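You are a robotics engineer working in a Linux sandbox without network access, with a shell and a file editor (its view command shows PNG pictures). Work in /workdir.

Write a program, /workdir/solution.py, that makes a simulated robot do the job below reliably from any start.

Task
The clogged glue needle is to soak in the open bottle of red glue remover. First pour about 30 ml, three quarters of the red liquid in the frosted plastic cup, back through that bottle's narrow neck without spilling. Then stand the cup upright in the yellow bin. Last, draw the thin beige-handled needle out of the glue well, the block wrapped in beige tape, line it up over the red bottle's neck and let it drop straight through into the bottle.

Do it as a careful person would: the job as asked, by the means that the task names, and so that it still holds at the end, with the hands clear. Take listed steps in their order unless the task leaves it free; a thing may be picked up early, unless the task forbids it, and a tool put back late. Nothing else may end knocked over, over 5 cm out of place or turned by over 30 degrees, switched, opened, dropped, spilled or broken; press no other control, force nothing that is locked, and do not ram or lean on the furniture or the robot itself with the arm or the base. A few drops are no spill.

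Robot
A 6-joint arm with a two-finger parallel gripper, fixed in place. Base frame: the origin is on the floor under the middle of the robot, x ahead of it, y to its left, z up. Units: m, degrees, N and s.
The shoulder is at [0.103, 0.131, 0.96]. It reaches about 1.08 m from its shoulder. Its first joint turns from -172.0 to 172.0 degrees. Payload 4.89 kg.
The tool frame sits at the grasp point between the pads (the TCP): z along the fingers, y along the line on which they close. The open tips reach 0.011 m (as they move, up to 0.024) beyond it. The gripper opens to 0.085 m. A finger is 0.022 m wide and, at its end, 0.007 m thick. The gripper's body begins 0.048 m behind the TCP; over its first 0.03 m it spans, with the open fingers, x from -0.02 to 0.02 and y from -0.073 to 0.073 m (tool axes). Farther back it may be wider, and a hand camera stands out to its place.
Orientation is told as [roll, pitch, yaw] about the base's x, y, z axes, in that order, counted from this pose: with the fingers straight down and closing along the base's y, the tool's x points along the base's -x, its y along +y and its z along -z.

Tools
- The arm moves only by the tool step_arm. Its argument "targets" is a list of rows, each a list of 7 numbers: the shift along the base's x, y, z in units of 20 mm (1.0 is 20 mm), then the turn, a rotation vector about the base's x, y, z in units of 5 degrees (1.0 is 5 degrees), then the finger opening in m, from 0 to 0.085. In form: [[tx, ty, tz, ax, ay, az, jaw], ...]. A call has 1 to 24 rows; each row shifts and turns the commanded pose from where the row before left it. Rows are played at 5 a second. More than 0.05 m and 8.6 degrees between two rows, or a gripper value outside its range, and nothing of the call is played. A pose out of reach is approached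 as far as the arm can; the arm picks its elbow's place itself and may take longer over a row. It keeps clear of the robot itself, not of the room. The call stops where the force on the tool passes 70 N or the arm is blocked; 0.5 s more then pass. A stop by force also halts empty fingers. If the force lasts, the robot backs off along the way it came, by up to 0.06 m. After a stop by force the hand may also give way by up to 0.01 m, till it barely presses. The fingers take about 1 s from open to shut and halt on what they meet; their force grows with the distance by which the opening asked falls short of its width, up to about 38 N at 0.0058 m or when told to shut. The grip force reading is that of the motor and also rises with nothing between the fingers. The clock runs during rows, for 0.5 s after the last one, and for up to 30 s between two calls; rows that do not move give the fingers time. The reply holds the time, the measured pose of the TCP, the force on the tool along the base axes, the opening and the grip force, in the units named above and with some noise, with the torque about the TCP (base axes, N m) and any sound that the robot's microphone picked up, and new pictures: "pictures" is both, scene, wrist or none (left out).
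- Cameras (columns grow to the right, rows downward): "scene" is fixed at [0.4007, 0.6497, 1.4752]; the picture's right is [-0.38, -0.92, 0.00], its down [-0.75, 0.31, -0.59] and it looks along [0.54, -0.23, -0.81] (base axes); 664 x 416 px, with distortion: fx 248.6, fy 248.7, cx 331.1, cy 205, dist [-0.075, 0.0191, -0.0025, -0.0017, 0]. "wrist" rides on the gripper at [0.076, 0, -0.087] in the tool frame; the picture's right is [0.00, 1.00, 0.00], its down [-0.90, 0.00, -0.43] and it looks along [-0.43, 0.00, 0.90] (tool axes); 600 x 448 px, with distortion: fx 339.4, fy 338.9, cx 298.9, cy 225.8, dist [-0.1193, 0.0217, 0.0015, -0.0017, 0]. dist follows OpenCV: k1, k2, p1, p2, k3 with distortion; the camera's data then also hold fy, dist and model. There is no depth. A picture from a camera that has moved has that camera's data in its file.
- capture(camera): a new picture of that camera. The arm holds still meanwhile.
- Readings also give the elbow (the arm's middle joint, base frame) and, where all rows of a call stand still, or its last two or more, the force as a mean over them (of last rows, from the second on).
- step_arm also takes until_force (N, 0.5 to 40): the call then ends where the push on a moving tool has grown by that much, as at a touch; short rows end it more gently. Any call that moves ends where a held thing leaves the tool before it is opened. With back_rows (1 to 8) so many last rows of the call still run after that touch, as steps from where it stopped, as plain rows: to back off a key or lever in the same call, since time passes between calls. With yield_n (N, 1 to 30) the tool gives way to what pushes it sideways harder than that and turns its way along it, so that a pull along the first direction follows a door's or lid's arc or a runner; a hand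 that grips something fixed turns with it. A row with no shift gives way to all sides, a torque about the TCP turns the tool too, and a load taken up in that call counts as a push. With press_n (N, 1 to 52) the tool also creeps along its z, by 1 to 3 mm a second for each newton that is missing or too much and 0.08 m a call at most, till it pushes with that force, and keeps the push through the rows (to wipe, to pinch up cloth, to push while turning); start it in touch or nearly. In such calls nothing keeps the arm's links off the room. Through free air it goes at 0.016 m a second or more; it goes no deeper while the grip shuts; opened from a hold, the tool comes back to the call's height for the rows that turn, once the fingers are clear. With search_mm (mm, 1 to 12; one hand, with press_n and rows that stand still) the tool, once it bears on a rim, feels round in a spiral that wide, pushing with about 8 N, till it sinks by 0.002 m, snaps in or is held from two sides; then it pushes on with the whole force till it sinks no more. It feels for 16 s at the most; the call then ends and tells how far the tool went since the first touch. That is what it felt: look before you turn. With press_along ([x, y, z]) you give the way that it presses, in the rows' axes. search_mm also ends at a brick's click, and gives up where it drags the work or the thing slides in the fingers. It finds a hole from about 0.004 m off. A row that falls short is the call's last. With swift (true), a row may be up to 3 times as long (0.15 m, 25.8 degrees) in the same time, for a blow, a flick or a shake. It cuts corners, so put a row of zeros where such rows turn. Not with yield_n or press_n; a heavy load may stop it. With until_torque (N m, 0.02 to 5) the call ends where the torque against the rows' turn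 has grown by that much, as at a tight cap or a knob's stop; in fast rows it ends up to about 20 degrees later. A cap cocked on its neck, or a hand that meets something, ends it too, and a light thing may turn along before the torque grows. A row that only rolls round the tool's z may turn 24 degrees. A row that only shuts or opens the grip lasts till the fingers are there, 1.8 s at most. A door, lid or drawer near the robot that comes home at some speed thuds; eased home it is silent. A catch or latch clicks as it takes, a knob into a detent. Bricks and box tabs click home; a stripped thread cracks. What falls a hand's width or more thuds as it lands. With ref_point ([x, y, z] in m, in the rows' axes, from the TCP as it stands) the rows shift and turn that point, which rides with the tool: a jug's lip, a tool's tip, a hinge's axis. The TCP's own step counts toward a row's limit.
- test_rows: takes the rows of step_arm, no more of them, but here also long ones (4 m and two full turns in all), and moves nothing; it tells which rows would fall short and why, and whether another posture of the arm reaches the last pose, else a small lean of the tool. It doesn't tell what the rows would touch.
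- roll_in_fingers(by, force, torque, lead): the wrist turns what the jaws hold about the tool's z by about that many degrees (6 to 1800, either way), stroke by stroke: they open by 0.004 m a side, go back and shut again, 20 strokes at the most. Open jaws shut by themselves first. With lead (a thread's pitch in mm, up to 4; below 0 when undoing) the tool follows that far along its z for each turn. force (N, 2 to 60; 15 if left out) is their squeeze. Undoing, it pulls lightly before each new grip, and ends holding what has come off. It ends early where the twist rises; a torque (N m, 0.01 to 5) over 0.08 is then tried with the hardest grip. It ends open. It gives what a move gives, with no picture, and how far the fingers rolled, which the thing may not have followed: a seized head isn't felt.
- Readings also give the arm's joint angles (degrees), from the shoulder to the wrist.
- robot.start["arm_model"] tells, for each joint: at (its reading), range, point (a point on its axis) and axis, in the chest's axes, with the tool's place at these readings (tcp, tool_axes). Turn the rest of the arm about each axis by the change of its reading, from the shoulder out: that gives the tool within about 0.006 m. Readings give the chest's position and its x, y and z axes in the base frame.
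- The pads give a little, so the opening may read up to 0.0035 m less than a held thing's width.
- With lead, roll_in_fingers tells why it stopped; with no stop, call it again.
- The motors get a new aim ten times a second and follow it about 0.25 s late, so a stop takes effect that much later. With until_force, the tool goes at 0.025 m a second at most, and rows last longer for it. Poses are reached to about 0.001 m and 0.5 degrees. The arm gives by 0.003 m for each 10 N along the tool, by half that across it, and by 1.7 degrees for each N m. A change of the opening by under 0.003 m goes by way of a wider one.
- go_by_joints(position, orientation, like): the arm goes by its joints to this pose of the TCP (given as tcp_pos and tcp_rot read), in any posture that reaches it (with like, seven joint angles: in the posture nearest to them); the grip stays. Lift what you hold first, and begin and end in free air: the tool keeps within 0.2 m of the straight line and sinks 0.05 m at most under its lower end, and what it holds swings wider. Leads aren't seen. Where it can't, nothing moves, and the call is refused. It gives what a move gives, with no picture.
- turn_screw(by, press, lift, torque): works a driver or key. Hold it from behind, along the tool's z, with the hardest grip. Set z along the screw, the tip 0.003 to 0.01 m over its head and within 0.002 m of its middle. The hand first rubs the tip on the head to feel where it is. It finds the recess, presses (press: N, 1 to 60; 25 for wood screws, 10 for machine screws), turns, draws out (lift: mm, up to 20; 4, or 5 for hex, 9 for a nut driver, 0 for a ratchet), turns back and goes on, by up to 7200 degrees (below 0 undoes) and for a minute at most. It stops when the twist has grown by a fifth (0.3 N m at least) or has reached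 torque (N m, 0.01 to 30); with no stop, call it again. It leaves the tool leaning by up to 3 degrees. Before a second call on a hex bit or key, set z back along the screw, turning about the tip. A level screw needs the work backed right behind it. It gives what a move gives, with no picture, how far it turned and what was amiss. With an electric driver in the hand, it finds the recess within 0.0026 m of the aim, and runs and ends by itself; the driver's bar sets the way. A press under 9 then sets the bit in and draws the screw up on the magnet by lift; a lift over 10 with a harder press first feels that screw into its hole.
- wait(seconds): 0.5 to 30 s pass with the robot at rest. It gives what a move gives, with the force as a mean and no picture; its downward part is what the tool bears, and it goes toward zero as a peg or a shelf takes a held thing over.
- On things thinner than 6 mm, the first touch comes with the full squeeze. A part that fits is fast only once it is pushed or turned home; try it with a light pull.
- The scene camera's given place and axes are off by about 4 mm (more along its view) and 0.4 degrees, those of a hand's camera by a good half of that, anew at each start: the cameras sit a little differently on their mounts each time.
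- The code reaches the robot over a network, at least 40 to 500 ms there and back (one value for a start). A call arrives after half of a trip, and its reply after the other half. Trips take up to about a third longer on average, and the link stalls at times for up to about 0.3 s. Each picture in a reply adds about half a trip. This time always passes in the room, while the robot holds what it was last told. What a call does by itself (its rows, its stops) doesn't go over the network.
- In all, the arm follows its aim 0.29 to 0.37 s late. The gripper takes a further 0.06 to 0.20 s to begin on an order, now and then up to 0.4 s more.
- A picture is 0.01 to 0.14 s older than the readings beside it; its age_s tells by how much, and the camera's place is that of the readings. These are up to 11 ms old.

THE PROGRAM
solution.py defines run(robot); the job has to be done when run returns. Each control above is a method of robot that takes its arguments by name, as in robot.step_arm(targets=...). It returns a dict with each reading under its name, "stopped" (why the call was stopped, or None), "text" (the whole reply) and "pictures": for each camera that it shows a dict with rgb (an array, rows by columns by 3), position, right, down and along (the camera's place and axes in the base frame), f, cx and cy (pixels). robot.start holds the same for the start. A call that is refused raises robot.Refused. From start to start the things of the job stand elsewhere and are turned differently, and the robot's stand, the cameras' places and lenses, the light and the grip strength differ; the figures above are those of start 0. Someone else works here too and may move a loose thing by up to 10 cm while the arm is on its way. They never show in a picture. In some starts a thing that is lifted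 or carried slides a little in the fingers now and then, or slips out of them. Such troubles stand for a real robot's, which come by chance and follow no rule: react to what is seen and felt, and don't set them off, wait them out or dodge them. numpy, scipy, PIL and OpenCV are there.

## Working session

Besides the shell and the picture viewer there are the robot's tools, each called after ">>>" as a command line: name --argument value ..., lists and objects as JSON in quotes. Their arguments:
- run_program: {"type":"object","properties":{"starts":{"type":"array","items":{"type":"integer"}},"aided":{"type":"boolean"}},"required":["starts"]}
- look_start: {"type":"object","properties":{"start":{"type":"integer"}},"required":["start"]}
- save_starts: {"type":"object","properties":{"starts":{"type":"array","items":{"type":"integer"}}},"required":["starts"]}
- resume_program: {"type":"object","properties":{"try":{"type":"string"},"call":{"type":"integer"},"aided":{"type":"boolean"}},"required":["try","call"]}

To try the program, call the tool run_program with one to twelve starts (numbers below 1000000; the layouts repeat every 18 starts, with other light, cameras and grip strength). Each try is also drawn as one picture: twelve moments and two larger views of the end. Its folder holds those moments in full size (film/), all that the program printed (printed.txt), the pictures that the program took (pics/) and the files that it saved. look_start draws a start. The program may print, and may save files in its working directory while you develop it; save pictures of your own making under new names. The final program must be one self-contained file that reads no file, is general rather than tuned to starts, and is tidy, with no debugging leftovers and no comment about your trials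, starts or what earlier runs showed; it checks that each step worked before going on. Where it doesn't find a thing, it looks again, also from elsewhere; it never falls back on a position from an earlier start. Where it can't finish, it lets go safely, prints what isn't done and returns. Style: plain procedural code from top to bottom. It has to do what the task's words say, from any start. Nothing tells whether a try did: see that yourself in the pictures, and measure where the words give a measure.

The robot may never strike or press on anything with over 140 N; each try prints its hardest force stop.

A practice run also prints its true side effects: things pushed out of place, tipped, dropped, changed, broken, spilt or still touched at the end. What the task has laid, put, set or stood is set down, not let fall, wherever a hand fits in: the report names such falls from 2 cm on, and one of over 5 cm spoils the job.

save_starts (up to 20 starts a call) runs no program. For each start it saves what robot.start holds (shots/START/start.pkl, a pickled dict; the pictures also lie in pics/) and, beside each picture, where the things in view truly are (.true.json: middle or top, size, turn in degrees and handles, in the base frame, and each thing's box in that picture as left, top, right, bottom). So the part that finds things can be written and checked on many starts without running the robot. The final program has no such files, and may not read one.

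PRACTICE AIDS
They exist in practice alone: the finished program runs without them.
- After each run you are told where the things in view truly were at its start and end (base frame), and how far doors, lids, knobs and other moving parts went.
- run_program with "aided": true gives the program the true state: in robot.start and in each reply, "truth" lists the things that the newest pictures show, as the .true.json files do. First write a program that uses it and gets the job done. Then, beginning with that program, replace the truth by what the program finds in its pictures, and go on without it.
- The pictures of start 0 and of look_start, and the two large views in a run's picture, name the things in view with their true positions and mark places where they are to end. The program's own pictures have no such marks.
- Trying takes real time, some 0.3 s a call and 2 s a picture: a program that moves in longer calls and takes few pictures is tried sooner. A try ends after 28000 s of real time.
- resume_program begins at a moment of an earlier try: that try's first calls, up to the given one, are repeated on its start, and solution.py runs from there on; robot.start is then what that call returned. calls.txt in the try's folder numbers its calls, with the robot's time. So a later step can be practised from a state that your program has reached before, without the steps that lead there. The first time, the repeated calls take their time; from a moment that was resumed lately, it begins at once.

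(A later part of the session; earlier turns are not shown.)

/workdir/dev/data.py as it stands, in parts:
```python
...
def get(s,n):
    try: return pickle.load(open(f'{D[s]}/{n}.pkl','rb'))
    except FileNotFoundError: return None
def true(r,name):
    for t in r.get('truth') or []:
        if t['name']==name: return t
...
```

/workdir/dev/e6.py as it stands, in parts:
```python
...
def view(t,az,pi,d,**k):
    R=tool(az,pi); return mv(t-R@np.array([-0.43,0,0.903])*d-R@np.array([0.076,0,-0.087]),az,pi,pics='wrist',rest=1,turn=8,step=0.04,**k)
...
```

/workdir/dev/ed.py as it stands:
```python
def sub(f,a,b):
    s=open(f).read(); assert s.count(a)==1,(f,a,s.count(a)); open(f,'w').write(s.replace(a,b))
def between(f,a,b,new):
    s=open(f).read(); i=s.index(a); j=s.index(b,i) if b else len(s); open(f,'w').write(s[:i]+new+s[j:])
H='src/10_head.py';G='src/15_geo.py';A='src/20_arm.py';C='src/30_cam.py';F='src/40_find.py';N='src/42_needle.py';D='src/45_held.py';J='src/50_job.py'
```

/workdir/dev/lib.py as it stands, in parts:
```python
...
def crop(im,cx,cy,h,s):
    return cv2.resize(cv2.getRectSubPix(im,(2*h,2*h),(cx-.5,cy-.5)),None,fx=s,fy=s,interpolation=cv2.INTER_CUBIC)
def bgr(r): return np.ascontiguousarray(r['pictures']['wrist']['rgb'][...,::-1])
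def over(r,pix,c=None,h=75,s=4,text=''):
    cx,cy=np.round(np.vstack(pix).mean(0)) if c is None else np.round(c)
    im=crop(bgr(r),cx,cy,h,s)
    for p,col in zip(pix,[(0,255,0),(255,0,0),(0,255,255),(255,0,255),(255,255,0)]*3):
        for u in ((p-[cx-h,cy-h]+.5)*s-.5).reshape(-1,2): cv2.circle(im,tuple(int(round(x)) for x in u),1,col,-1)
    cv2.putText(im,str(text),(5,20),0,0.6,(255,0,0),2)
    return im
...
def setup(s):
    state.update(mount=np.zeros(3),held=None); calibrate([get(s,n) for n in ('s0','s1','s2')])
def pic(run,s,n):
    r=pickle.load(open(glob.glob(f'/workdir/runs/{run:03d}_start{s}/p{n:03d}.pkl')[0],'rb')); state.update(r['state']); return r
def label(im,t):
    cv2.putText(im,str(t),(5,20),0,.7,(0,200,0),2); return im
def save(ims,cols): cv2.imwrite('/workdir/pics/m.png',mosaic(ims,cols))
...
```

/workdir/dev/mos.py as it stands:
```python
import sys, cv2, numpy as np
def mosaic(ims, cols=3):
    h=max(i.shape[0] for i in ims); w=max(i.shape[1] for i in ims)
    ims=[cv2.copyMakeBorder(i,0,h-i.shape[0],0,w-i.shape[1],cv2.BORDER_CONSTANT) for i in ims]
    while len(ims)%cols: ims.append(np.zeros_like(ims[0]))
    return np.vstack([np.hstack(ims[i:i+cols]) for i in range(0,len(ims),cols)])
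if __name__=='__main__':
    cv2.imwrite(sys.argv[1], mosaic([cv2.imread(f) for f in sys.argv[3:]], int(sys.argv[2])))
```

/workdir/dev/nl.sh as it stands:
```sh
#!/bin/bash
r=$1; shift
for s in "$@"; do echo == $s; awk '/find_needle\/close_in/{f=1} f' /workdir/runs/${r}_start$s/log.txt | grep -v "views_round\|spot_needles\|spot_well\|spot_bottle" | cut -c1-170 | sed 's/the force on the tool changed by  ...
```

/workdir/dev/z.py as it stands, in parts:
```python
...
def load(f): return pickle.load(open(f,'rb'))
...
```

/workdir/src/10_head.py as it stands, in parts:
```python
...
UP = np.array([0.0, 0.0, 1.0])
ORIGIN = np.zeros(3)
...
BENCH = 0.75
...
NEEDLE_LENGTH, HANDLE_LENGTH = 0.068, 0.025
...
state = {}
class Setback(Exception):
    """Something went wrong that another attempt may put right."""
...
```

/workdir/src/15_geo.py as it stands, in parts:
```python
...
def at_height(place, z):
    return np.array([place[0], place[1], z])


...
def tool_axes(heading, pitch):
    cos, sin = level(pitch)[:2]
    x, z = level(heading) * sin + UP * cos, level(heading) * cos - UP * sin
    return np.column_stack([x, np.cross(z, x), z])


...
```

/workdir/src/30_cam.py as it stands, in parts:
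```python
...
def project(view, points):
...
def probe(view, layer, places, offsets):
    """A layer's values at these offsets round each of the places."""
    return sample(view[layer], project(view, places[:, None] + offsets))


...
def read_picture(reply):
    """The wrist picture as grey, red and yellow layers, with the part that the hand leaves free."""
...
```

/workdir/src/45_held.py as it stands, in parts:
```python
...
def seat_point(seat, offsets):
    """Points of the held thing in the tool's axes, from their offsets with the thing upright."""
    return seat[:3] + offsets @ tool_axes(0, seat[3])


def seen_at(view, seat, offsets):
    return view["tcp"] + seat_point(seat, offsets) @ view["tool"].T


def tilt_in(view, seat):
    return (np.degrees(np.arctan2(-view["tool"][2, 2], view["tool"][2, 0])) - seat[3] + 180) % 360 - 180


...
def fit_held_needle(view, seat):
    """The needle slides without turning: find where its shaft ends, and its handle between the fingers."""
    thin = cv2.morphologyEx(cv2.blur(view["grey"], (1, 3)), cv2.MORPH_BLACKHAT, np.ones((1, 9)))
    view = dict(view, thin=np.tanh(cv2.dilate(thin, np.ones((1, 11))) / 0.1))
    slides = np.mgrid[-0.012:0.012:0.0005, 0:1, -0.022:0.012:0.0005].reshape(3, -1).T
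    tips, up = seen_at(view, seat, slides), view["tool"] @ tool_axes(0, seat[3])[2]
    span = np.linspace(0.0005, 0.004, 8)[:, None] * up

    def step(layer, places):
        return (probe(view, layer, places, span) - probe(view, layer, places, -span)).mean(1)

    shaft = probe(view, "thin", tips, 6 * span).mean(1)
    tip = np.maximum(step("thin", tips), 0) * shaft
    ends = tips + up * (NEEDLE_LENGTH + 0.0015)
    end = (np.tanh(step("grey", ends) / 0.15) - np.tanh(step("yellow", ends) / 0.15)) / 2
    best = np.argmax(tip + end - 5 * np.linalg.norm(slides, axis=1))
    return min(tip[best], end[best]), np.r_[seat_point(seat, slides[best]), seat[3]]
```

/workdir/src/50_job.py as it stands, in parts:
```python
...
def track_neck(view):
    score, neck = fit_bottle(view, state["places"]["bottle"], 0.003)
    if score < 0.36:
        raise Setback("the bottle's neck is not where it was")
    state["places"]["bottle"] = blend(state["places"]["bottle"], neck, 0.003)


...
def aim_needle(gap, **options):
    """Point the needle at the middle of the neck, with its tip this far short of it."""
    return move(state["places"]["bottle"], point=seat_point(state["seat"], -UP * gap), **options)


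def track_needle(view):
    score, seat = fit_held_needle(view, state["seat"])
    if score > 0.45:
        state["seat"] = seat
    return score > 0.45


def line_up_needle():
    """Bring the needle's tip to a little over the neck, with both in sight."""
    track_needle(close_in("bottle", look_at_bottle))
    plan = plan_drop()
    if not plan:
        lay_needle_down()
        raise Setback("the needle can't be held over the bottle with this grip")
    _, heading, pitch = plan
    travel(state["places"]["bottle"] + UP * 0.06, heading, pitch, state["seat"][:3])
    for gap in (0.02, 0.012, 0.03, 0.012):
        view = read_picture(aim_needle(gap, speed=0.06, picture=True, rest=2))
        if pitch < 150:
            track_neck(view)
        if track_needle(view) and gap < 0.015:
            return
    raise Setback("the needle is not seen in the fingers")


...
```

View /workdir/pics/m.png

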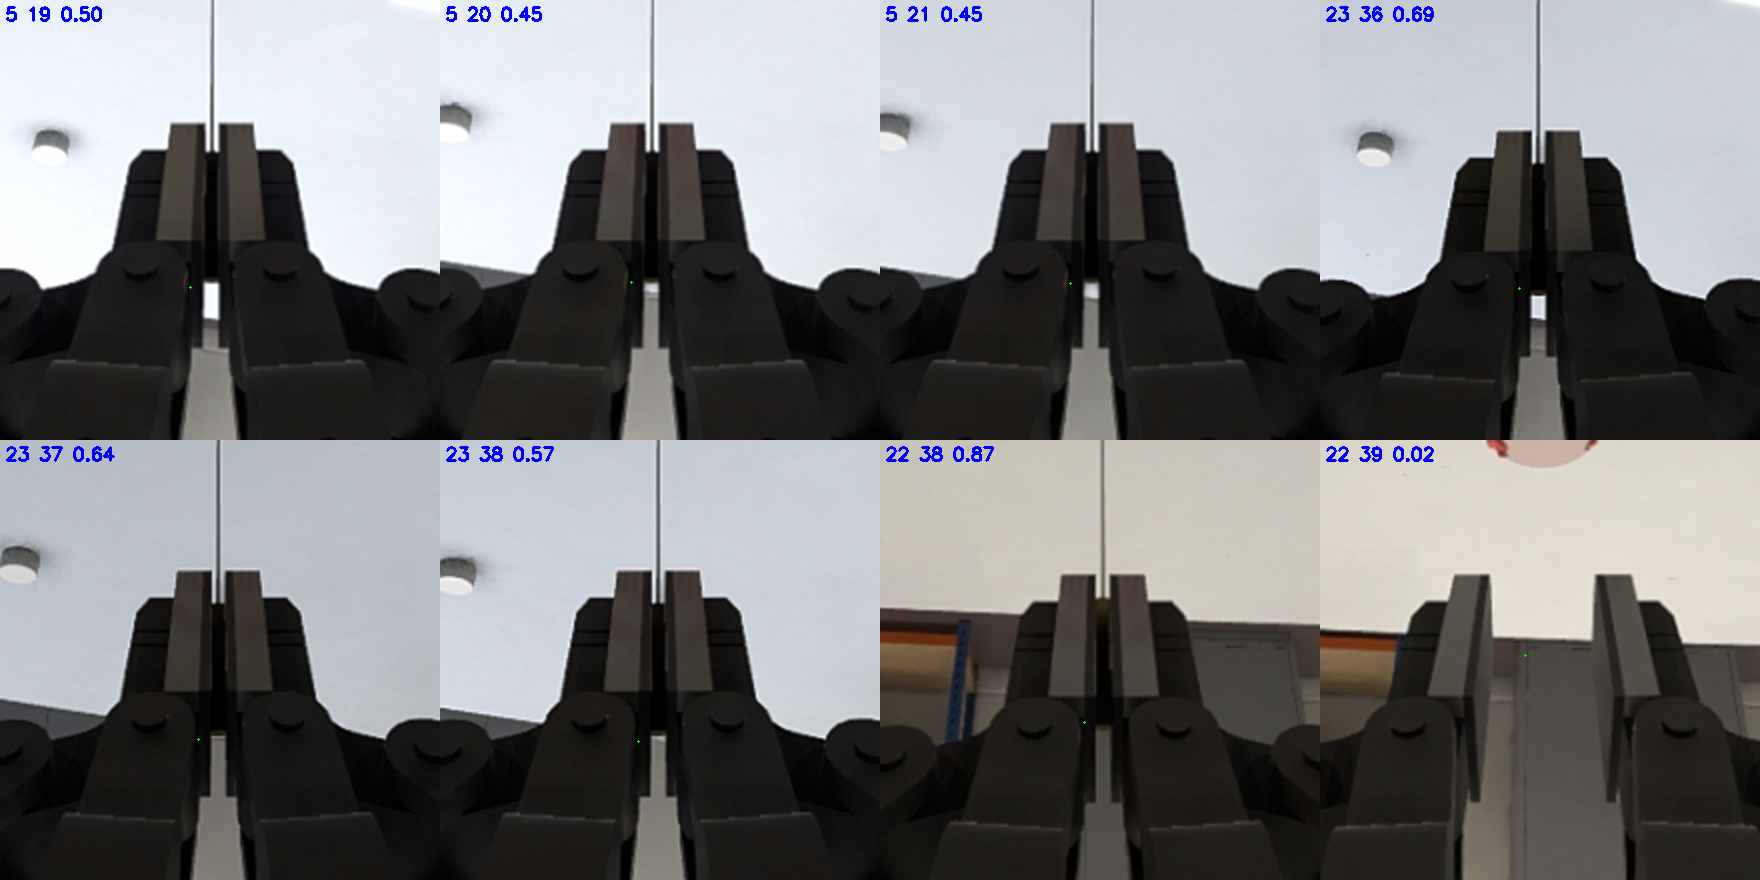

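```bash
cd /workdir && cat dev/t_n4.py; cat dev/data.py; cd dev; python3 t_n4.py | tail -20
```

```text
from lib import *
for s in D:
    setup(s); w=-tool_axes(0,120)[2]; seat0=np.r_[w*0.061,120.]; line=f'{s}'
    for n in ('n6','n7','n8','n9','n10'):
        r=get(s,n)
        if r is None: continue
        v=read_picture(r); t=true(r,NDN); q,p=fit_held_needle(v,seat0)
        c=p[:3]-w*0.034-(np.array(t['centre'])-v['tcp'])@v['tool']
        c=tool_axes(0,120)@c*1000
        line+=f" | {c[0]:.1f} {c[2]:.1f} {q:.2f}"
    line+=' ||'; seat=np.r_[UP*0.018@tool_axes(0,70),70]
    for n in ('closed','l2','l3','l4','l5','b0'):
        r=get(s,n); v=read_picture(r); q,seat=fit_held_cup(v,seat); t=true(r,CUPN)
        line+=f" {q:.2f} {abs(tilt_in(v,seat))-t['tilt']:.1f}"+(f" V{measure_cup(v,seat) or 0:.1f}" if n in('l4','l5') else '')+' |'
    print(line)
import glob,pickle,numpy as np
D={int(d.split('start')[1]):d for d in glob.glob('/workdir/runs/01[23]_start*')}
D=dict(sorted(D.items()))
def get(s,n):
    try: return pickle.load(open(f'{D[s]}/{n}.pkl','rb'))
    except FileNotFoundError: return None
def true(r,name):
    for t in r.get('truth') or []:
        if t['name']==name: return t
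CUPN='frosted plastic cup'; BOTN='glue remover bottle'; NDN='glue needle'
def tpos(s,name,views=('s0','s1','s2')):
    for n in views:
        t=true(get(s,n),name)
        if t: return np.array(t.get('centre') or t['top'])
0 | -0.2 -1.9 0.69 | 0.8 -1.0 0.41 | 0.5 -1.7 0.77 | 0.3 -2.0 0.84 | 0.0 -1.9 0.73 || 0.65 1.2 | 0.62 1.5 | 0.40 0.4 | 0.45 0.1 V36.9 | 0.46 0.3 V38.0 | 0.64 1.4 |
1 | -0.1 -2.9 0.79 | 2.1 -0.5 0.09 | -1.0 -3.7 0.88 | -1.1 -3.1 0.87 | -1.7 -3.2 0.72 || 0.64 1.1 | 0.63 1.5 | 0.49 0.2 | 0.48 1.3 V36.1 | 0.45 1.0 V36.2 | 0.66 1.3 |
2 | -1.3 -1.5 0.83 | -0.2 -1.2 0.56 | -0.1 -1.4 0.73 | -1.2 -1.8 0.66 | -1.0 -1.2 0.74 || 0.62 1.6 | 0.66 1.7 | 0.57 0.8 | 0.54 0.7 V36.3 | 0.50 0.7 V36.9 | 0.72 0.1 |
3 | -0.6 -1.4 0.76 | 1.0 -1.0 0.44 | -0.2 -2.1 0.71 | 0.4 -1.2 0.68 | -0.0 -1.3 0.65 || 0.67 0.6 | 0.68 0.6 | 0.42 -0.4 | 0.50 -0.0 V36.0 | 0.48 -0.3 V36.8 | 0.72 0.6 |
4 | 2.4 -0.1 0.68 | 4.0 0.7 0.42 | 1.5 -0.5 0.70 | 2.0 -0.3 0.73 | 1.5 -0.4 0.63 || 0.61 0.5 | 0.65 0.7 | 0.40 -0.1 | 0.54 0.2 V37.5 | 0.53 0.1 V38.4 | 0.71 0.8 |
5 | 52.8 71.5 0.35 | 52.8 71.3 0.39 || 0.61 1.2 | 0.59 -0.5 | 0.58 -0.3 | 0.59 -0.1 V37.1 | 0.56 -0.3 V37.4 | 0.69 0.5 |
6 | -0.2 -0.8 0.79 | -0.1 -1.6 0.21 | -1.8 -2.8 0.87 | -1.8 -2.5 0.86 | -1.8 -2.4 0.82 || 0.69 0.6 | 0.68 0.5 | 0.60 -0.5 | 0.51 0.2 V42.8 | 0.47 0.0 V37.0 | 0.69 0.7 |
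7 | -0.1 -0.9 0.83 | -4.7 -2.7 0.22 | -0.9 -2.0 0.80 | -1.5 -2.4 0.86 | -1.3 -3.3 0.77 || 0.68 0.6 | 0.67 -0.3 | 0.39 0.2 | 0.51 1.4 V41.5 | 0.49 0.8 V36.7 | 0.71 -0.5 |
8 | 4.5 1.0 0.63 | -1.4 -2.5 0.39 | 0.8 -1.7 0.91 | -0.6 -2.8 0.75 | -9.8 -5.6 0.80 || 0.64 0.9 | 0.68 0.8 | 0.38 -0.1 | 0.57 0.1 V37.3 | 0.51 0.3 V37.9 | 0.73 0.8 |
9 | 2.9 -0.4 0.54 | 10.9 -0.5 0.03 | 1.6 -0.4 0.69 | 1.9 -0.8 0.70 | -8.9 -6.1 0.71 || 0.59 1.0 | 0.61 1.0 | 0.39 -0.2 | 0.51 0.0 V37.5 | 0.52 -0.7 V36.8 | 0.68 -0.7 |
10 | -0.5 -0.9 0.82 | 0.1 -1.1 0.17 | 1.0 -0.9 0.77 | 1.2 -1.1 0.75 | -0.3 -2.2 0.72 || 0.66 -0.0 | 0.64 -0.4 | 0.43 -0.4 | 0.45 0.4 V42.5 | 0.38 -0.0 V33.0 | 0.71 -1.3 |
11 | -0.7 -2.1 0.84 | 1.3 -0.1 0.52 | 0.2 -2.4 0.81 | 1.7 -0.2 0.70 | 1.4 -0.9 0.52 || 0.63 0.9 | 0.64 1.2 | 0.42 -0.1 | 0.47 0.0 V42.5 | 0.44 -0.2 V38.4 | 0.69 -1.4 |
12 | -1.1 -2.3 0.82 | -11.9 -5.4 0.33 | -0.3 -2.1 0.82 | 0.5 -0.4 0.78 | -1.3 -2.8 0.78 || 0.74 0.8 | 0.67 0.9 | 0.58 -0.3 | 0.50 -0.1 V36.2 | 0.46 0.0 V36.6 | 0.72 0.7 |
13 | 1.3 -1.0 0.81 | 1.0 -0.8 0.65 | 2.8 0.6 0.60 | 0.3 -1.7 0.67 | -5.2 -3.8 0.63 || 0.68 1.0 | 0.65 1.2 | 0.43 -0.4 | 0.61 -0.2 V37.2 | 0.58 -0.2 V37.6 | 0.70 0.8 |
14 | 0.2 -1.6 0.83 | -11.5 -4.4 0.30 | 1.3 -1.3 0.73 | 0.5 -2.7 0.79 | 1.0 -2.8 0.80 || 0.66 0.6 | 0.63 1.2 | 0.40 -0.9 | 0.55 -0.1 V38.3 | 0.51 -0.2 V37.5 | 0.71 0.9 |
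15 | -0.2 -2.4 0.68 | 0.2 -1.5 0.68 | 0.8 -1.2 0.72 | 0.7 -2.0 0.74 | 0.5 -1.2 0.66 || 0.67 1.3 | 0.67 1.4 | 0.56 -0.3 | 0.58 0.0 V36.5 | 0.51 0.1 V37.2 | 0.72 1.5 |
16 | 0.5 -2.2 0.77 | 0.6 -2.9 0.28 | 0.1 -2.2 0.84 | -0.1 -2.1 0.82 | -0.1 -2.3 0.69 || 0.70 0.6 | 0.64 0.4 | 0.39 -0.2 | 0.49 -0.1 V36.7 | 0.45 0.6 V35.5 | 0.72 -1.9 |
17 | -0.5 -2.0 0.85 | -12.3 -6.2 0.25 | 0.3 -2.2 0.74 | 0.3 -2.0 0.74 | 0.5 -1.3 0.62 || 0.66 0.6 | 0.64 0.7 | 0.42 -0.5 | 0.48 0.9 V36.3 | 0.47 0.5 V37.5 | 0.70 0.6 |
```

```bash
cd /workdir && python3 - <<'E'
exec(open('dev/ed.py').read())
sub(D,'''    view = dict(view, thin=np.tanh(cv2.dilate(thin, np.ones((1, 11))) / 0.1))
''','''    view = dict(view, thin=np.tanh(cv2.dilate(thin, np.ones((1, 11))) / 0.1),
                blue=np.log(view["pale"] * (1 - view["yellow"]) + 0.05))
''')
sub(D,'''    ends = tips + up * (NEEDLE_LENGTH + 0.0015)
    end = (np.tanh(step("grey", ends) / 0.15) - np.tanh(step("yellow", ends) / 0.15)) / 2
''','''    end = np.maximum(step("blue", tips + up * (NEEDLE_LENGTH + 0.0015)), 0)
    end /= end + 0.5
''')
E
cd dev; cat > t_n4.py <<'E'
from lib import *
for s in D:
    setup(s); w=-tool_axes(0,120)[2]; seat0=np.r_[w*0.061,120.]; line=f'{s}'
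    for n in ('n6','n7','n8','n9'):
        r=get(s,n)
        if r is None: continue
        v=read_picture(r); t=true(r,NDN); q,p=fit_held_needle(v,seat0)
        c=p[:3]-w*0.034-(np.array(t['centre'])-v['tcp'])@v['tool']
        c=tool_axes(0,120)@c*1000
        line+=f" | {c[0]:.1f} {c[2]:.1f} {q:.2f}"
    print(line)
for d in sorted(glob.glob('/workdir/runs/01[478]_start*')+glob.glob('/workdir/runs/02[1-9]_start*')):
    line=''
    for l in open(d+'/log.txt'):
        if l[0]=='p': p=l.split()
        if 'fit_held_needle' in l:
            r=pickle.load(open(d+'/p%03d.pkl'%int(p[0][1:]),'rb')); state.update(r['state']); v=read_picture(r); q,se=fit_held_needle(v,state['seat']); t=true(r,NDN)
            line+=f" | {p[4].split('/')[1][:4]} {q:.2f} "+(f"e{(tool_axes(0,se[3])@(seat_point(se,UP*.034)-(np.array(t['centre'])-v['tcp'])@v['tool']))[0]*1000:.1f}" if t else f"x{(tool_axes(0,se[3])@se[:3])[0]*1000:.1f}")
    if line: print(d[14:],line)
E
python3 t_n4.py
```

```text
0 | -1.2 -2.9 0.83 | 0.3 -1.5 0.41 | -1.0 -2.7 0.80 | -0.7 -3.0 0.80
1 | -2.1 -4.4 0.79 | 1.1 -2.5 0.09 | -1.0 -3.7 0.78 | -1.1 -3.1 0.77
2 | -2.3 -2.5 0.82 | -1.7 -2.7 0.56 | -1.6 -2.9 0.80 | -2.2 -2.8 0.80
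3 | -1.1 -1.9 0.82 | -1.0 -2.5 0.44 | -0.7 -2.6 0.81 | -0.6 -2.2 0.81
4 | 0.4 -2.1 0.82 | -0.0 -2.8 0.41 | -0.5 -2.5 0.79 | -0.0 -2.3 0.79
5 | 52.8 71.0 0.58 | 52.8 70.8 0.59
6 | -3.7 -3.8 0.80 | -2.1 -3.1 0.21 | -2.8 -3.8 0.79 | -3.3 -4.0 0.79
7 | -2.6 -2.9 0.82 | -8.2 -5.2 0.22 | -2.4 -3.5 0.79 | -2.0 -2.9 0.77
8 | 2.5 -1.0 0.63 | -1.9 -3.0 0.38 | 0.3 -2.2 0.78 | -0.6 -2.8 0.75
9 | 2.4 -0.9 0.54 | -0.1 -2.0 0.19 | 0.1 -1.9 0.75 | 0.4 -2.3 0.70
10 | -2.0 -2.4 0.82 | 9.1 -0.1 0.21 | -0.5 -2.4 0.80 | -0.8 -3.1 0.79
11 | -1.2 -2.6 0.82 | -1.7 -2.6 0.53 | -0.3 -2.9 0.79 | -0.3 -2.2 0.79
12 | -1.1 -2.3 0.82 | -12.4 -5.9 0.33 | -0.8 -2.6 0.79 | -2.0 -2.4 0.80
13 | -1.2 -3.0 0.82 | -1.5 -2.8 0.66 | -1.2 -2.9 0.81 | -1.2 -2.7 0.81
14 | -0.8 -2.6 0.82 | 11.0 0.6 0.25 | -0.2 -2.8 0.78 | -0.0 -3.2 0.78
15 | -2.2 -3.9 0.82 | -1.8 -3.5 0.68 | -1.7 -3.2 0.79 | -1.3 -3.5 0.79
16 | -2.0 -4.2 0.76 | 0.1 -3.4 0.28 | -0.9 -3.2 0.79 | -1.1 -3.1 0.79
17 | -2.0 -3.0 0.82 | -1.8 -3.7 0.20 | -0.7 -3.2 0.79 | -0.7 -3.0 0.79
014_start0  | look 0.80 x2.6 | line 0.80 x2.6 | line 0.80 x2.6 | set_ 0.09 x12.1
014_start17  | look 0.78 x0.6 | line 0.79 x0.6 | line 0.79 x0.6 | set_ 0.06 x4.1
014_start5  | look 0.85 x2.1 | line 0.83 x2.1 | line 0.83 x2.6 | line 0.81 x2.6 | line 0.84 x2.1 | set_ 0.00 x4.1
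017_start3  | look 0.53 e-9.0 | line 0.79 e-4.2 | line 0.80 e-4.1 | set_ 0.00 x-21.8
017_start5  | look 0.59 e-4.4 | line 0.78 e-0.6 | line 0.78 e0.8 | set_ 0.00 x-20.7
017_start7  | look 0.79 e0.3 | line 0.79 e1.2 | line 0.79 e0.2 | set_ 0.00 x-6.3
018_start0  | look 0.80 e-3.4 | line 0.80 e-4.0 | line 0.80 e-3.3 | set_ 0.07 x8.6
018_start1  | look 0.54 e-0.5
018_start13  | look 0.39 e4.5 | look 0.09 e1.5
018_start14  | look 0.47 e1.5 | look 0.50 e-2.2 | line 0.82 e-1.6 | line 0.82 e-2.3 | set_ 0.00 x-18.8
018_start15  | look 0.78 e-3.5 | line 0.80 e-3.9 | line 0.80 e-3.7 | set_ 0.06 x3.1
018_start2  | look 0.70 e1.3 | line 0.79 e3.1 | line 0.79 e2.9 | set_ 0.00 x-22.3
018_start6  | look 0.49 e-0.7
018_start8  | look 0.55 e-3.0 | look 0.58 e-3.6 | line 0.75 e-1.3 | line 0.58 e-1.8 | set_ 0.00 x-23.5
021_start18  | look 0.79 x1.6 | aim_ 0.79 x2.1 | aim_ 0.79 x2.1 | set_ 0.02 x3.1
021_start19  | look 0.76 x0.6 | aim_ 0.78 x0.6 | aim_ 0.78 x11.1 | set_ 0.11 x11.6
021_start20  | look 0.84 x0.6 | aim_ 0.80 x1.6 | aim_ 0.81 x1.6 | set_ 0.02 x11.6
021_start21  | look 0.82 x1.1 | aim_ 0.78 x2.1 | aim_ 0.77 x2.1 | set_ 0.06 x9.6
021_start22  | look 0.79 x0.1 | aim_ 0.79 x1.6 | aim_ 0.79 x1.6 | set_ 0.02 x2.1
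021_start23  | look 0.85 x0.1 | aim_ 0.82 x1.1 | aim_ 0.82 x1.1 | set_ 0.07 x13.1
```

```bash
cd /workdir; dev/nl.sh 021 19 | tail -13; cd dev; cat > t_h.py <<'E'
from lib import *
ims=[]
for run,s,n in [(21,19,38),(21,19,39),(21,19,40),(21,22,37),(21,22,38),(21,23,38)]:
    r=pic(run,s,n); v=read_picture(r); q,seat=fit_held_needle(v,state['seat'])
    ims.append(over(r,[project(v,seen_at(v,seat,np.array([ORIGIN,UP*NEEDLE_LENGTH])+[0,.003,0]))],c=(300,250),h=140,s=2,text=f'{s} {n} {q:.2f}'))
    print(s,n,round(q,2),seat)
save(ims,3)
E
python3 t_h.py
```

```text
 likeliest_needle [ 0.5849 0.5255 0.8076 -0.1046 -0.2259 -0.9685]
p35 call 58 t166.6 pick_up_needle h245 p105.6 w0.0197
p36 call 63 t183.8 close_in/look_at_bottle h221 p115.0 w0.0035
 fit_held_needle 0.85 [ 0.0319 0. 0.0531 120.0041]
p37 call 65 t188.0 line_up_needle/aim_needle h220 p120.0 w0.0035
 neck 0.72 [0.7423 0.698 0.8822]
 fit_held_needle 0.91 [ 0.0319 0. 0.0531 120.0041]
p38 call 66 t189.6 line_up_needle/aim_needle h220 p120.0 w0.0035
 neck 0.73 [0.7424 0.6981 0.882 ]
 fit_held_needle 0.90 [ 0.0397 0. 0.0457 120.0041]
p39 call 68 t194.9 set_jaw h220 p120.0 w0.0199
 fit_held_needle 0.05 [ 0.0342 0. 0.0361 120.0041]
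 likeliest_needle None
19 38 0.78 [  0.0396   0.       0.0463 120.0041]
19 39 0.11 [  0.0342   0.       0.0361 120.0041]
19 40 0.34 [  0.031    0.       0.0415 120.0041]
22 37 0.79 [  0.0331   0.       0.0542 119.9995]
22 38 0.79 [  0.0331   0.       0.0542 119.9995]
23 38 0.82 [  0.0319   0.       0.0532 120.0009]
```

View /workdir/pics/m.png

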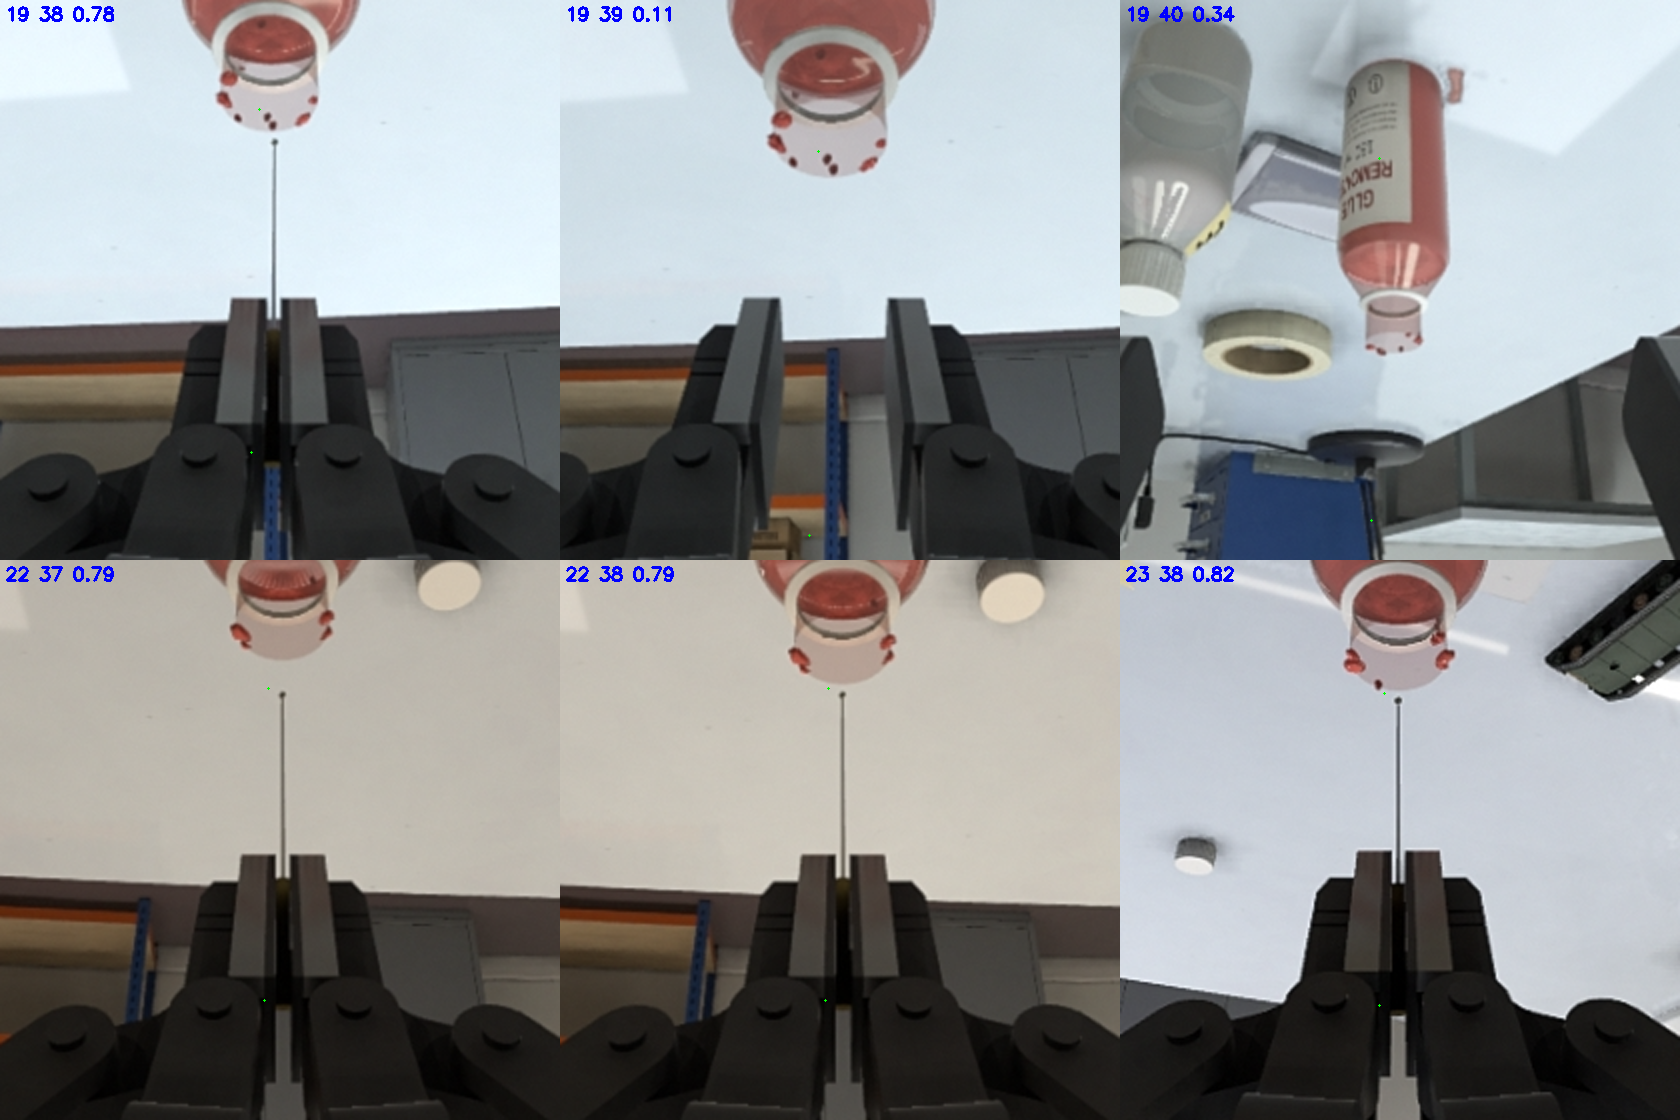

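```bash
cd /workdir && python3 - <<'E'
exec(open('dev/ed.py').read())
sub(D,'NEEDLE_LENGTH + 0.0015','NEEDLE_LENGTH + 0.0005')
sub(D,'''    shaft = probe(view, "thin", tips, 6 * span).mean(1)
''','''    shaft = probe(view, "thin", tips, np.linspace(0.001, 0.02, 20)[:, None] * up).mean(1)
''')
between(J,'    for gap in (0.02, 0.012, 0.03','    raise Setback("the needle is not seen','''    for gap in (0.035, 0.025, 0.025, 0.045, 0.03, 0.03):
        before = state["seat"]
        view = read_picture(aim_needle(gap, speed=0.06, picture=True, rest=2))
        if pitch < 150:
            track_neck(view)
        if track_needle(view) and gap <= 0.03 and np.abs(state["seat"] - before).max() < 0.003:
            return
''')
E
cd dev; python3 t_n4.py | cut -c1-130 | sed -n '1,18p;33,40p'
cat > t_end.py <<'E'
from lib import *
run=int(sys.argv[1]); ims=[]
for d in sorted(glob.glob(f'/workdir/runs/{run:03d}_start*')):
    s=int(d.split('start')[1]); ps=[l.split() for l in open(d+'/log.txt') if l[0]=='p']
    ns=[int(p[0][1:]) for p in ps if p[4]=='drop_the_needle/views_round'][:3]
    for n in ns:
        r=pic(run,s,n); v=read_picture(r); b=state['places']['bottle']
        c=project(v,at_height(b,BENCH+.04)); ims.append(label(np.ascontiguousarray(crop(bgr(r),*c,85,2)[::-1,::-1]),s))
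save(ims,6)
E
python3 t_end.py 21
```

```text
0 | -0.2 -1.9 0.83 | 1.3 -0.5 0.41 | 1.0 -1.2 0.80 | 0.8 -1.5 0.80
1 | 0.4 -2.4 0.79 | 1.6 -1.5 0.08 | 0.0 -2.7 0.78 | -0.1 -2.1 0.78
2 | -1.3 -1.5 0.82 | -0.7 -1.7 0.56 | 1.4 -0.4 0.80 | -0.2 -1.3 0.80
3 | -0.1 -0.9 0.83 | 0.5 -1.0 0.42 | 0.3 -1.6 0.82 | 0.4 -1.2 0.81
4 | 1.9 -0.6 0.82 | 1.5 -1.3 0.41 | 0.5 -1.5 0.80 | 1.0 -1.3 0.79
5 | 52.8 71.0 0.53 | 52.8 70.8 0.53
6 | -2.2 -2.3 0.80 | -1.1 -2.1 0.20 | -1.3 -2.3 0.79 | -1.8 -2.5 0.79
7 | -0.1 -0.9 0.81 | -6.7 -3.7 0.22 | 0.1 -1.5 0.79 | -0.5 -1.4 0.77
8 | 4.5 1.0 0.62 | -0.4 -1.5 0.37 | 1.8 -0.7 0.78 | 0.4 -1.8 0.74
9 | 1.9 -0.4 0.53 | 1.4 -0.5 0.16 | 1.6 -0.4 0.75 | 1.9 -0.8 0.69
10 | -0.5 -0.9 0.82 | -0.4 -1.6 0.16 | 0.5 -1.4 0.80 | 0.7 -1.6 0.79
11 | -0.2 -1.6 0.82 | -0.7 -1.6 0.52 | 1.2 -1.4 0.79 | 1.2 -0.7 0.79
12 | -0.1 -1.3 0.83 | -11.9 -4.9 0.32 | 0.7 -1.1 0.79 | -0.0 -0.9 0.80
13 | 1.3 -1.0 0.81 | -0.0 -1.3 0.66 | 1.3 -0.9 0.81 | 1.3 -0.7 0.81
14 | 0.7 -1.1 0.82 | -11.5 -4.4 0.28 | 0.8 -1.8 0.79 | 1.0 -2.2 0.78
15 | 0.3 -1.9 0.82 | -0.8 -2.5 0.68 | 0.8 -1.2 0.79 | 0.7 -2.0 0.79
16 | 0.5 -2.2 0.76 | 1.6 -1.9 0.27 | 0.1 -2.2 0.79 | 0.4 -1.6 0.79
17 | -0.5 -1.5 0.82 | -11.8 -5.7 0.24 | 0.3 -2.2 0.80 | 0.8 -1.5 0.79
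021_start18  | look 0.79 x3.1 | aim_ 0.79 x3.1 | aim_ 0.79 x3.1 | set_ 0.03 x2.6
021_start19  | look 0.77 x1.6 | aim_ 0.79 x1.6 | aim_ 0.78 x11.6 | set_ 0.11 x-0.4
021_start20  | look 0.83 x2.1 | aim_ 0.80 x3.1 | aim_ 0.81 x2.6 | set_ 0.02 x11.6
021_start21  | look 0.82 x2.6 | aim_ 0.78 x3.1 | aim_ 0.77 x3.1 | set_ 0.06 x11.1
021_start22  | look 0.79 x2.6 | aim_ 0.79 x2.6 | aim_ 0.79 x2.1 | set_ 0.02 x5.1
021_start23  | look 0.85 x2.1 | aim_ 0.82 x2.1 | aim_ 0.82 x2.6 | set_ 0.00 x4.6
```

View /workdir/pics/m.png

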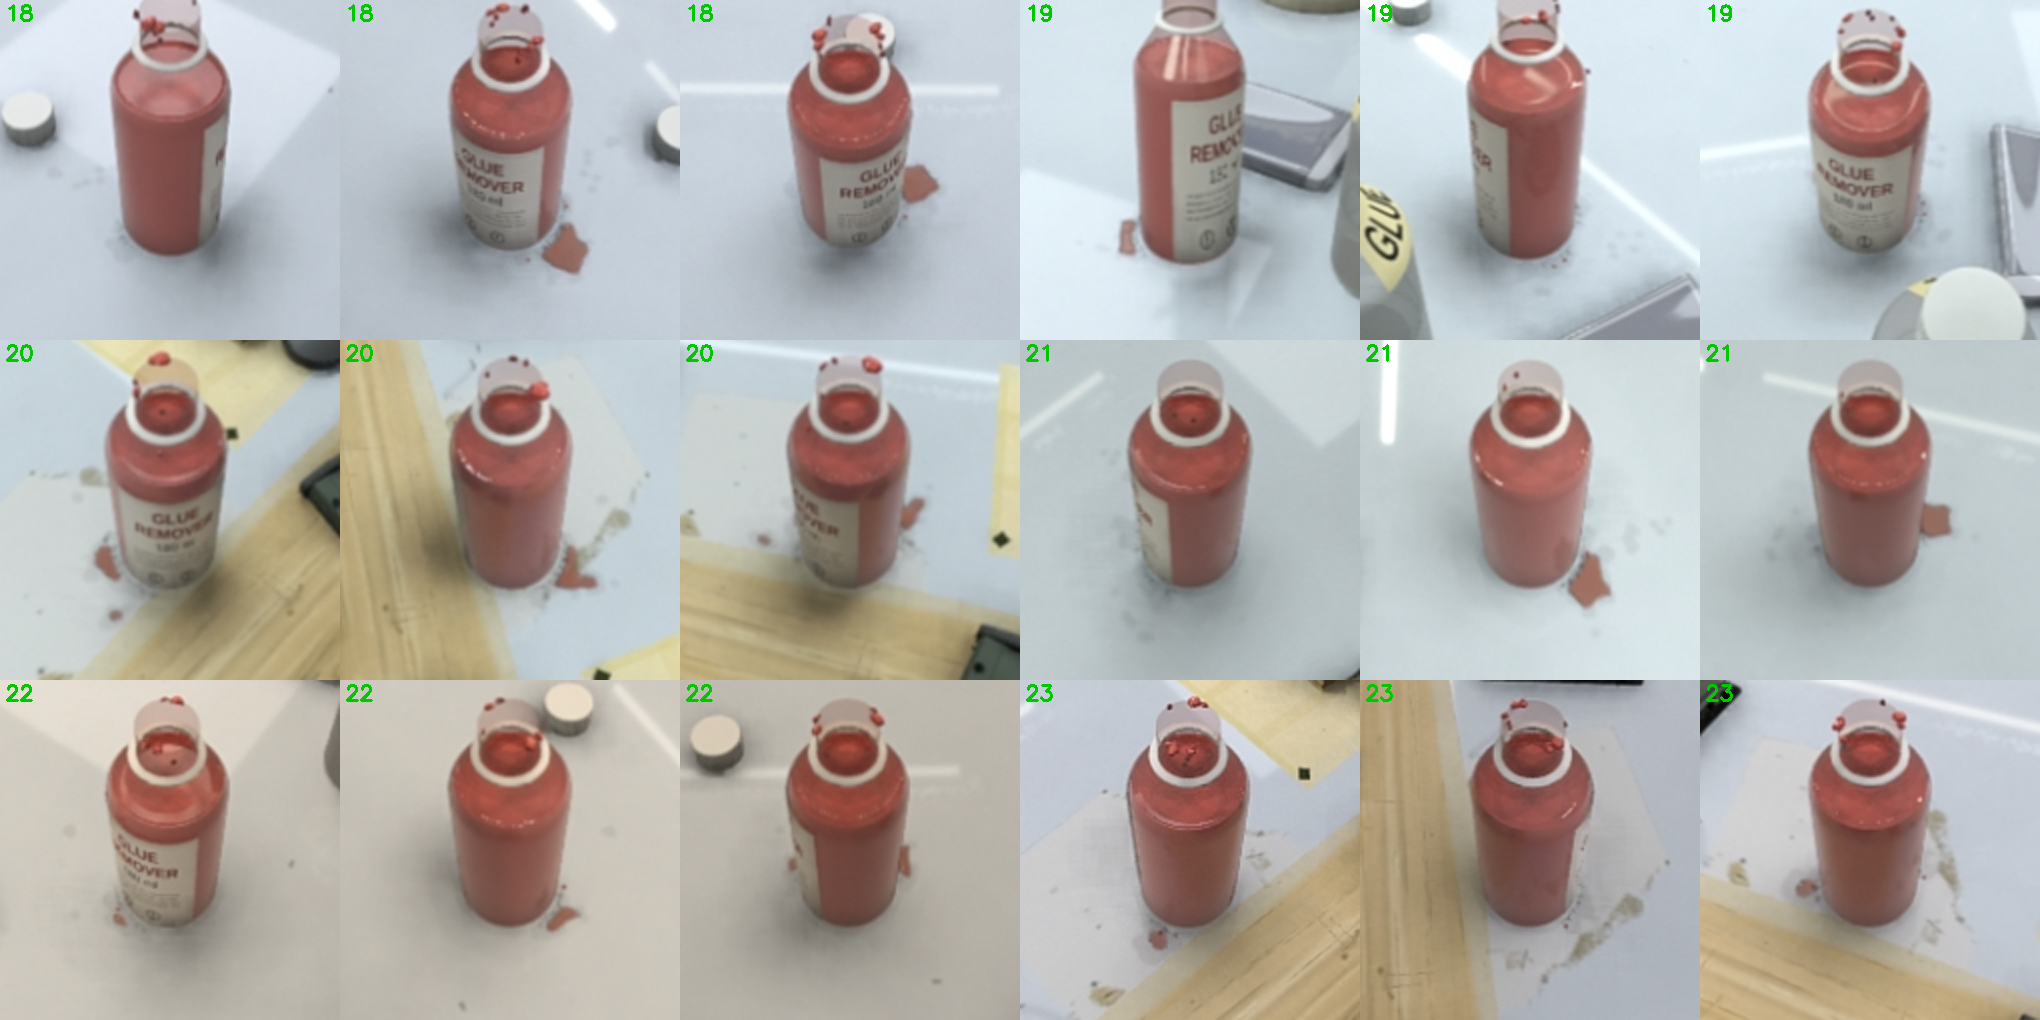

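```bash
cd /workdir; grep -A2 "hold_lip" runs/021_start21/log.txt | grep -v "^--" | paste - - - | sed 's/  */ /g; s/tip_cup\/hold_lip//; s/fit_held_cup//' | cut -c1-200; cd dev; cat > t_str.py <<'E'
from lib import *
run=int(sys.argv[1]); ims=[]
for s in map(int,sys.argv[2:]):
    d=f'/workdir/runs/{run:03d}_start{s}'; ps=[l.split() for l in open(d+'/log.txt') if l[0]=='p']
    ns=[int(p[0][1:]) for p in ps if p[4]=='tip_cup/hold_lip'][1:15]
    for n in ns:
        r=pic(run,s,n); v=read_picture(r); b=state['places']['bottle']
        c=project(v,b); ims.append(label(np.ascontiguousarray(crop(bgr(r),*c,48,3)[::-1,::-1]),f"{s} {n} {tilt_in(v,state['seat']):.0f}"))
save(ims,7)
E
python3 t_str.py 21 21 18
```

```text
p8 call 15 t47.7 pour/hold_lip h245 p128.5 w0.0674	  0.53 [ 0.0098 0.0002 -0.0203 75.8326] tilt 52.5 lip [ 0.9 0.4 24.9]	 neck 0.64 [0.3446 0.8345 0.8826]
p9 call 16 t49.8 pour/hold_lip h245 p133.8 w0.0674	  0.48 [ 0.0098 0.0004 -0.0199 76.5053] tilt 57.3 lip [-4.4 0.5 11.1]	 neck 0.60 [0.3444 0.8345 0.8828]
p10 call 17 t53.4  h245 p141.5 w0.0674	  0.48 [ 0.0097 0.0003 -0.02 76.5846] tilt 64.7 lip [-3.9 -1. 7.5]	 neck 0.56 [0.3446 0.8346 0.8828]
p11 call 18 t56.5  h245 p144.7 w0.0674	  0.47 [ 0.0098 0.0004 -0.0199 76.5463] tilt 68.2 lip [-4.4 0.1 5.6]	 neck 0.55 [0.3446 0.8349 0.8825]
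p12 call 19 t59.6  h245 p146.0 w0.0674	  0.47 [ 0.0097 0.0004 -0.02 76.5779] tilt 69.6 lip [-3.9 -0.2 4.8]	 neck 0.53 [0.3446 0.8354 0.8826]
p13 call 20 t62.7  h245 p147.2 w0.0674	  0.48 [ 0.0101 0.0005 -0.0206 76.6628] tilt 70.4 lip [-3.1 0.2 6. ]	 neck 0.50 [0.3447 0.835 0.8824]
p14 call 21 t65.8  h245 p148.5 w0.0674	  0.46 [ 0.0101 0.0005 -0.0206 76.7293] tilt 71.7 lip [-3.4 -0.6 4.7]	 neck 0.50 [0.3448 0.8356 0.8826]
p15 call 22 t69.0  h245 p149.7 w0.0674	  0.44 [ 0.0094 0.0003 -0.02 76.6118] tilt 73.2 lip [-6.1 0.1 5.7]	 neck 0.48 [0.3448 0.8354 0.8826]
p16 call 23 t71.9  h245 p150.9 w0.0674	  0.46 [ 0.0101 0.0006 -0.0205 76.5283] tilt 74.0 lip [-4.3 -0.2 5.2]	 neck 0.50 [0.3447 0.8352 0.8827]
p17 call 24 t74.8  h245 p152.0 w0.0674	  0.44 [ 0.0095 0.0003 -0.0201 76.6558] tilt 75.5 lip [-4.6 -0.1 5.7]	 neck 0.49 [0.3446 0.8354 0.8826]
p18 call 25 t77.8  h245 p153.2 w0.0674	  0.43 [ 0.01 0.0005 -0.0206 76.5487] tilt 76.5 lip [-2.9 -0.5 4.6]	 neck 0.47 [0.3448 0.8357 0.8825]
p19 call 26 t80.7  h245 p154.3 w0.0674	  0.41 [ 0.0096 0.0003 -0.0203 76.6444] tilt 77.6 lip [-5.2 -0.3 4.4]	 neck 0.48 [0.345 0.8355 0.8822]
p20 call 27 t83.6  h245 p155.5 w0.0674	  0.43 [ 0.0103 0.0005 -0.0205 76.3959] tilt 79.0 lip [-4.8 -0.2 4.6]	 neck 0.46 [0.3446 0.8358 0.8826]
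p21 call 28 t86.4  h245 p156.6 w0.0674	  0.39 [ 0.0095 0.0002 -0.0202 76.1396] tilt 80.5 lip [-5.6 -0.3 6.1]	 neck 0.47 [0.3449 0.8358 0.8826]
p22 call 29 t88.3  h245 p156.4 w0.0674	  0.39 [ 0.0097 0.0002 -0.02 75.9256] tilt 80.7 lip [-5.7 -0.4 5.7]	 neck 0.45 [0.3448 0.8356 0.8827]
p23 call 30 t91.4  h245 p145.2 w0.0674	  0.38 [ 0.0098 0.0001 -0.0205 76.577 ] tilt 68.6 lip [-4.3 0.2 7.5]	 neck 0.61 [0.3446 0.835 0.8826]
p24 call 31 t93.5  h245 p139.3 w0.0674	  0.44 [ 0.0099 0.0001 -0.0204 76.2006] tilt 63.3 lip [-5.1 -0.7 9.9]	 neck 0.64 [0.3447 0.8347 0.8829]
p25 call 32 t95.6  h245 p134.3 w0.0674	  0.46 [ 0.0097 0.0004 -0.02 75.6604] tilt 58.7 lip [-5.5 -0.5 16. ]	 neck 0.64 [0.3445 0.8345 0.8828]
```

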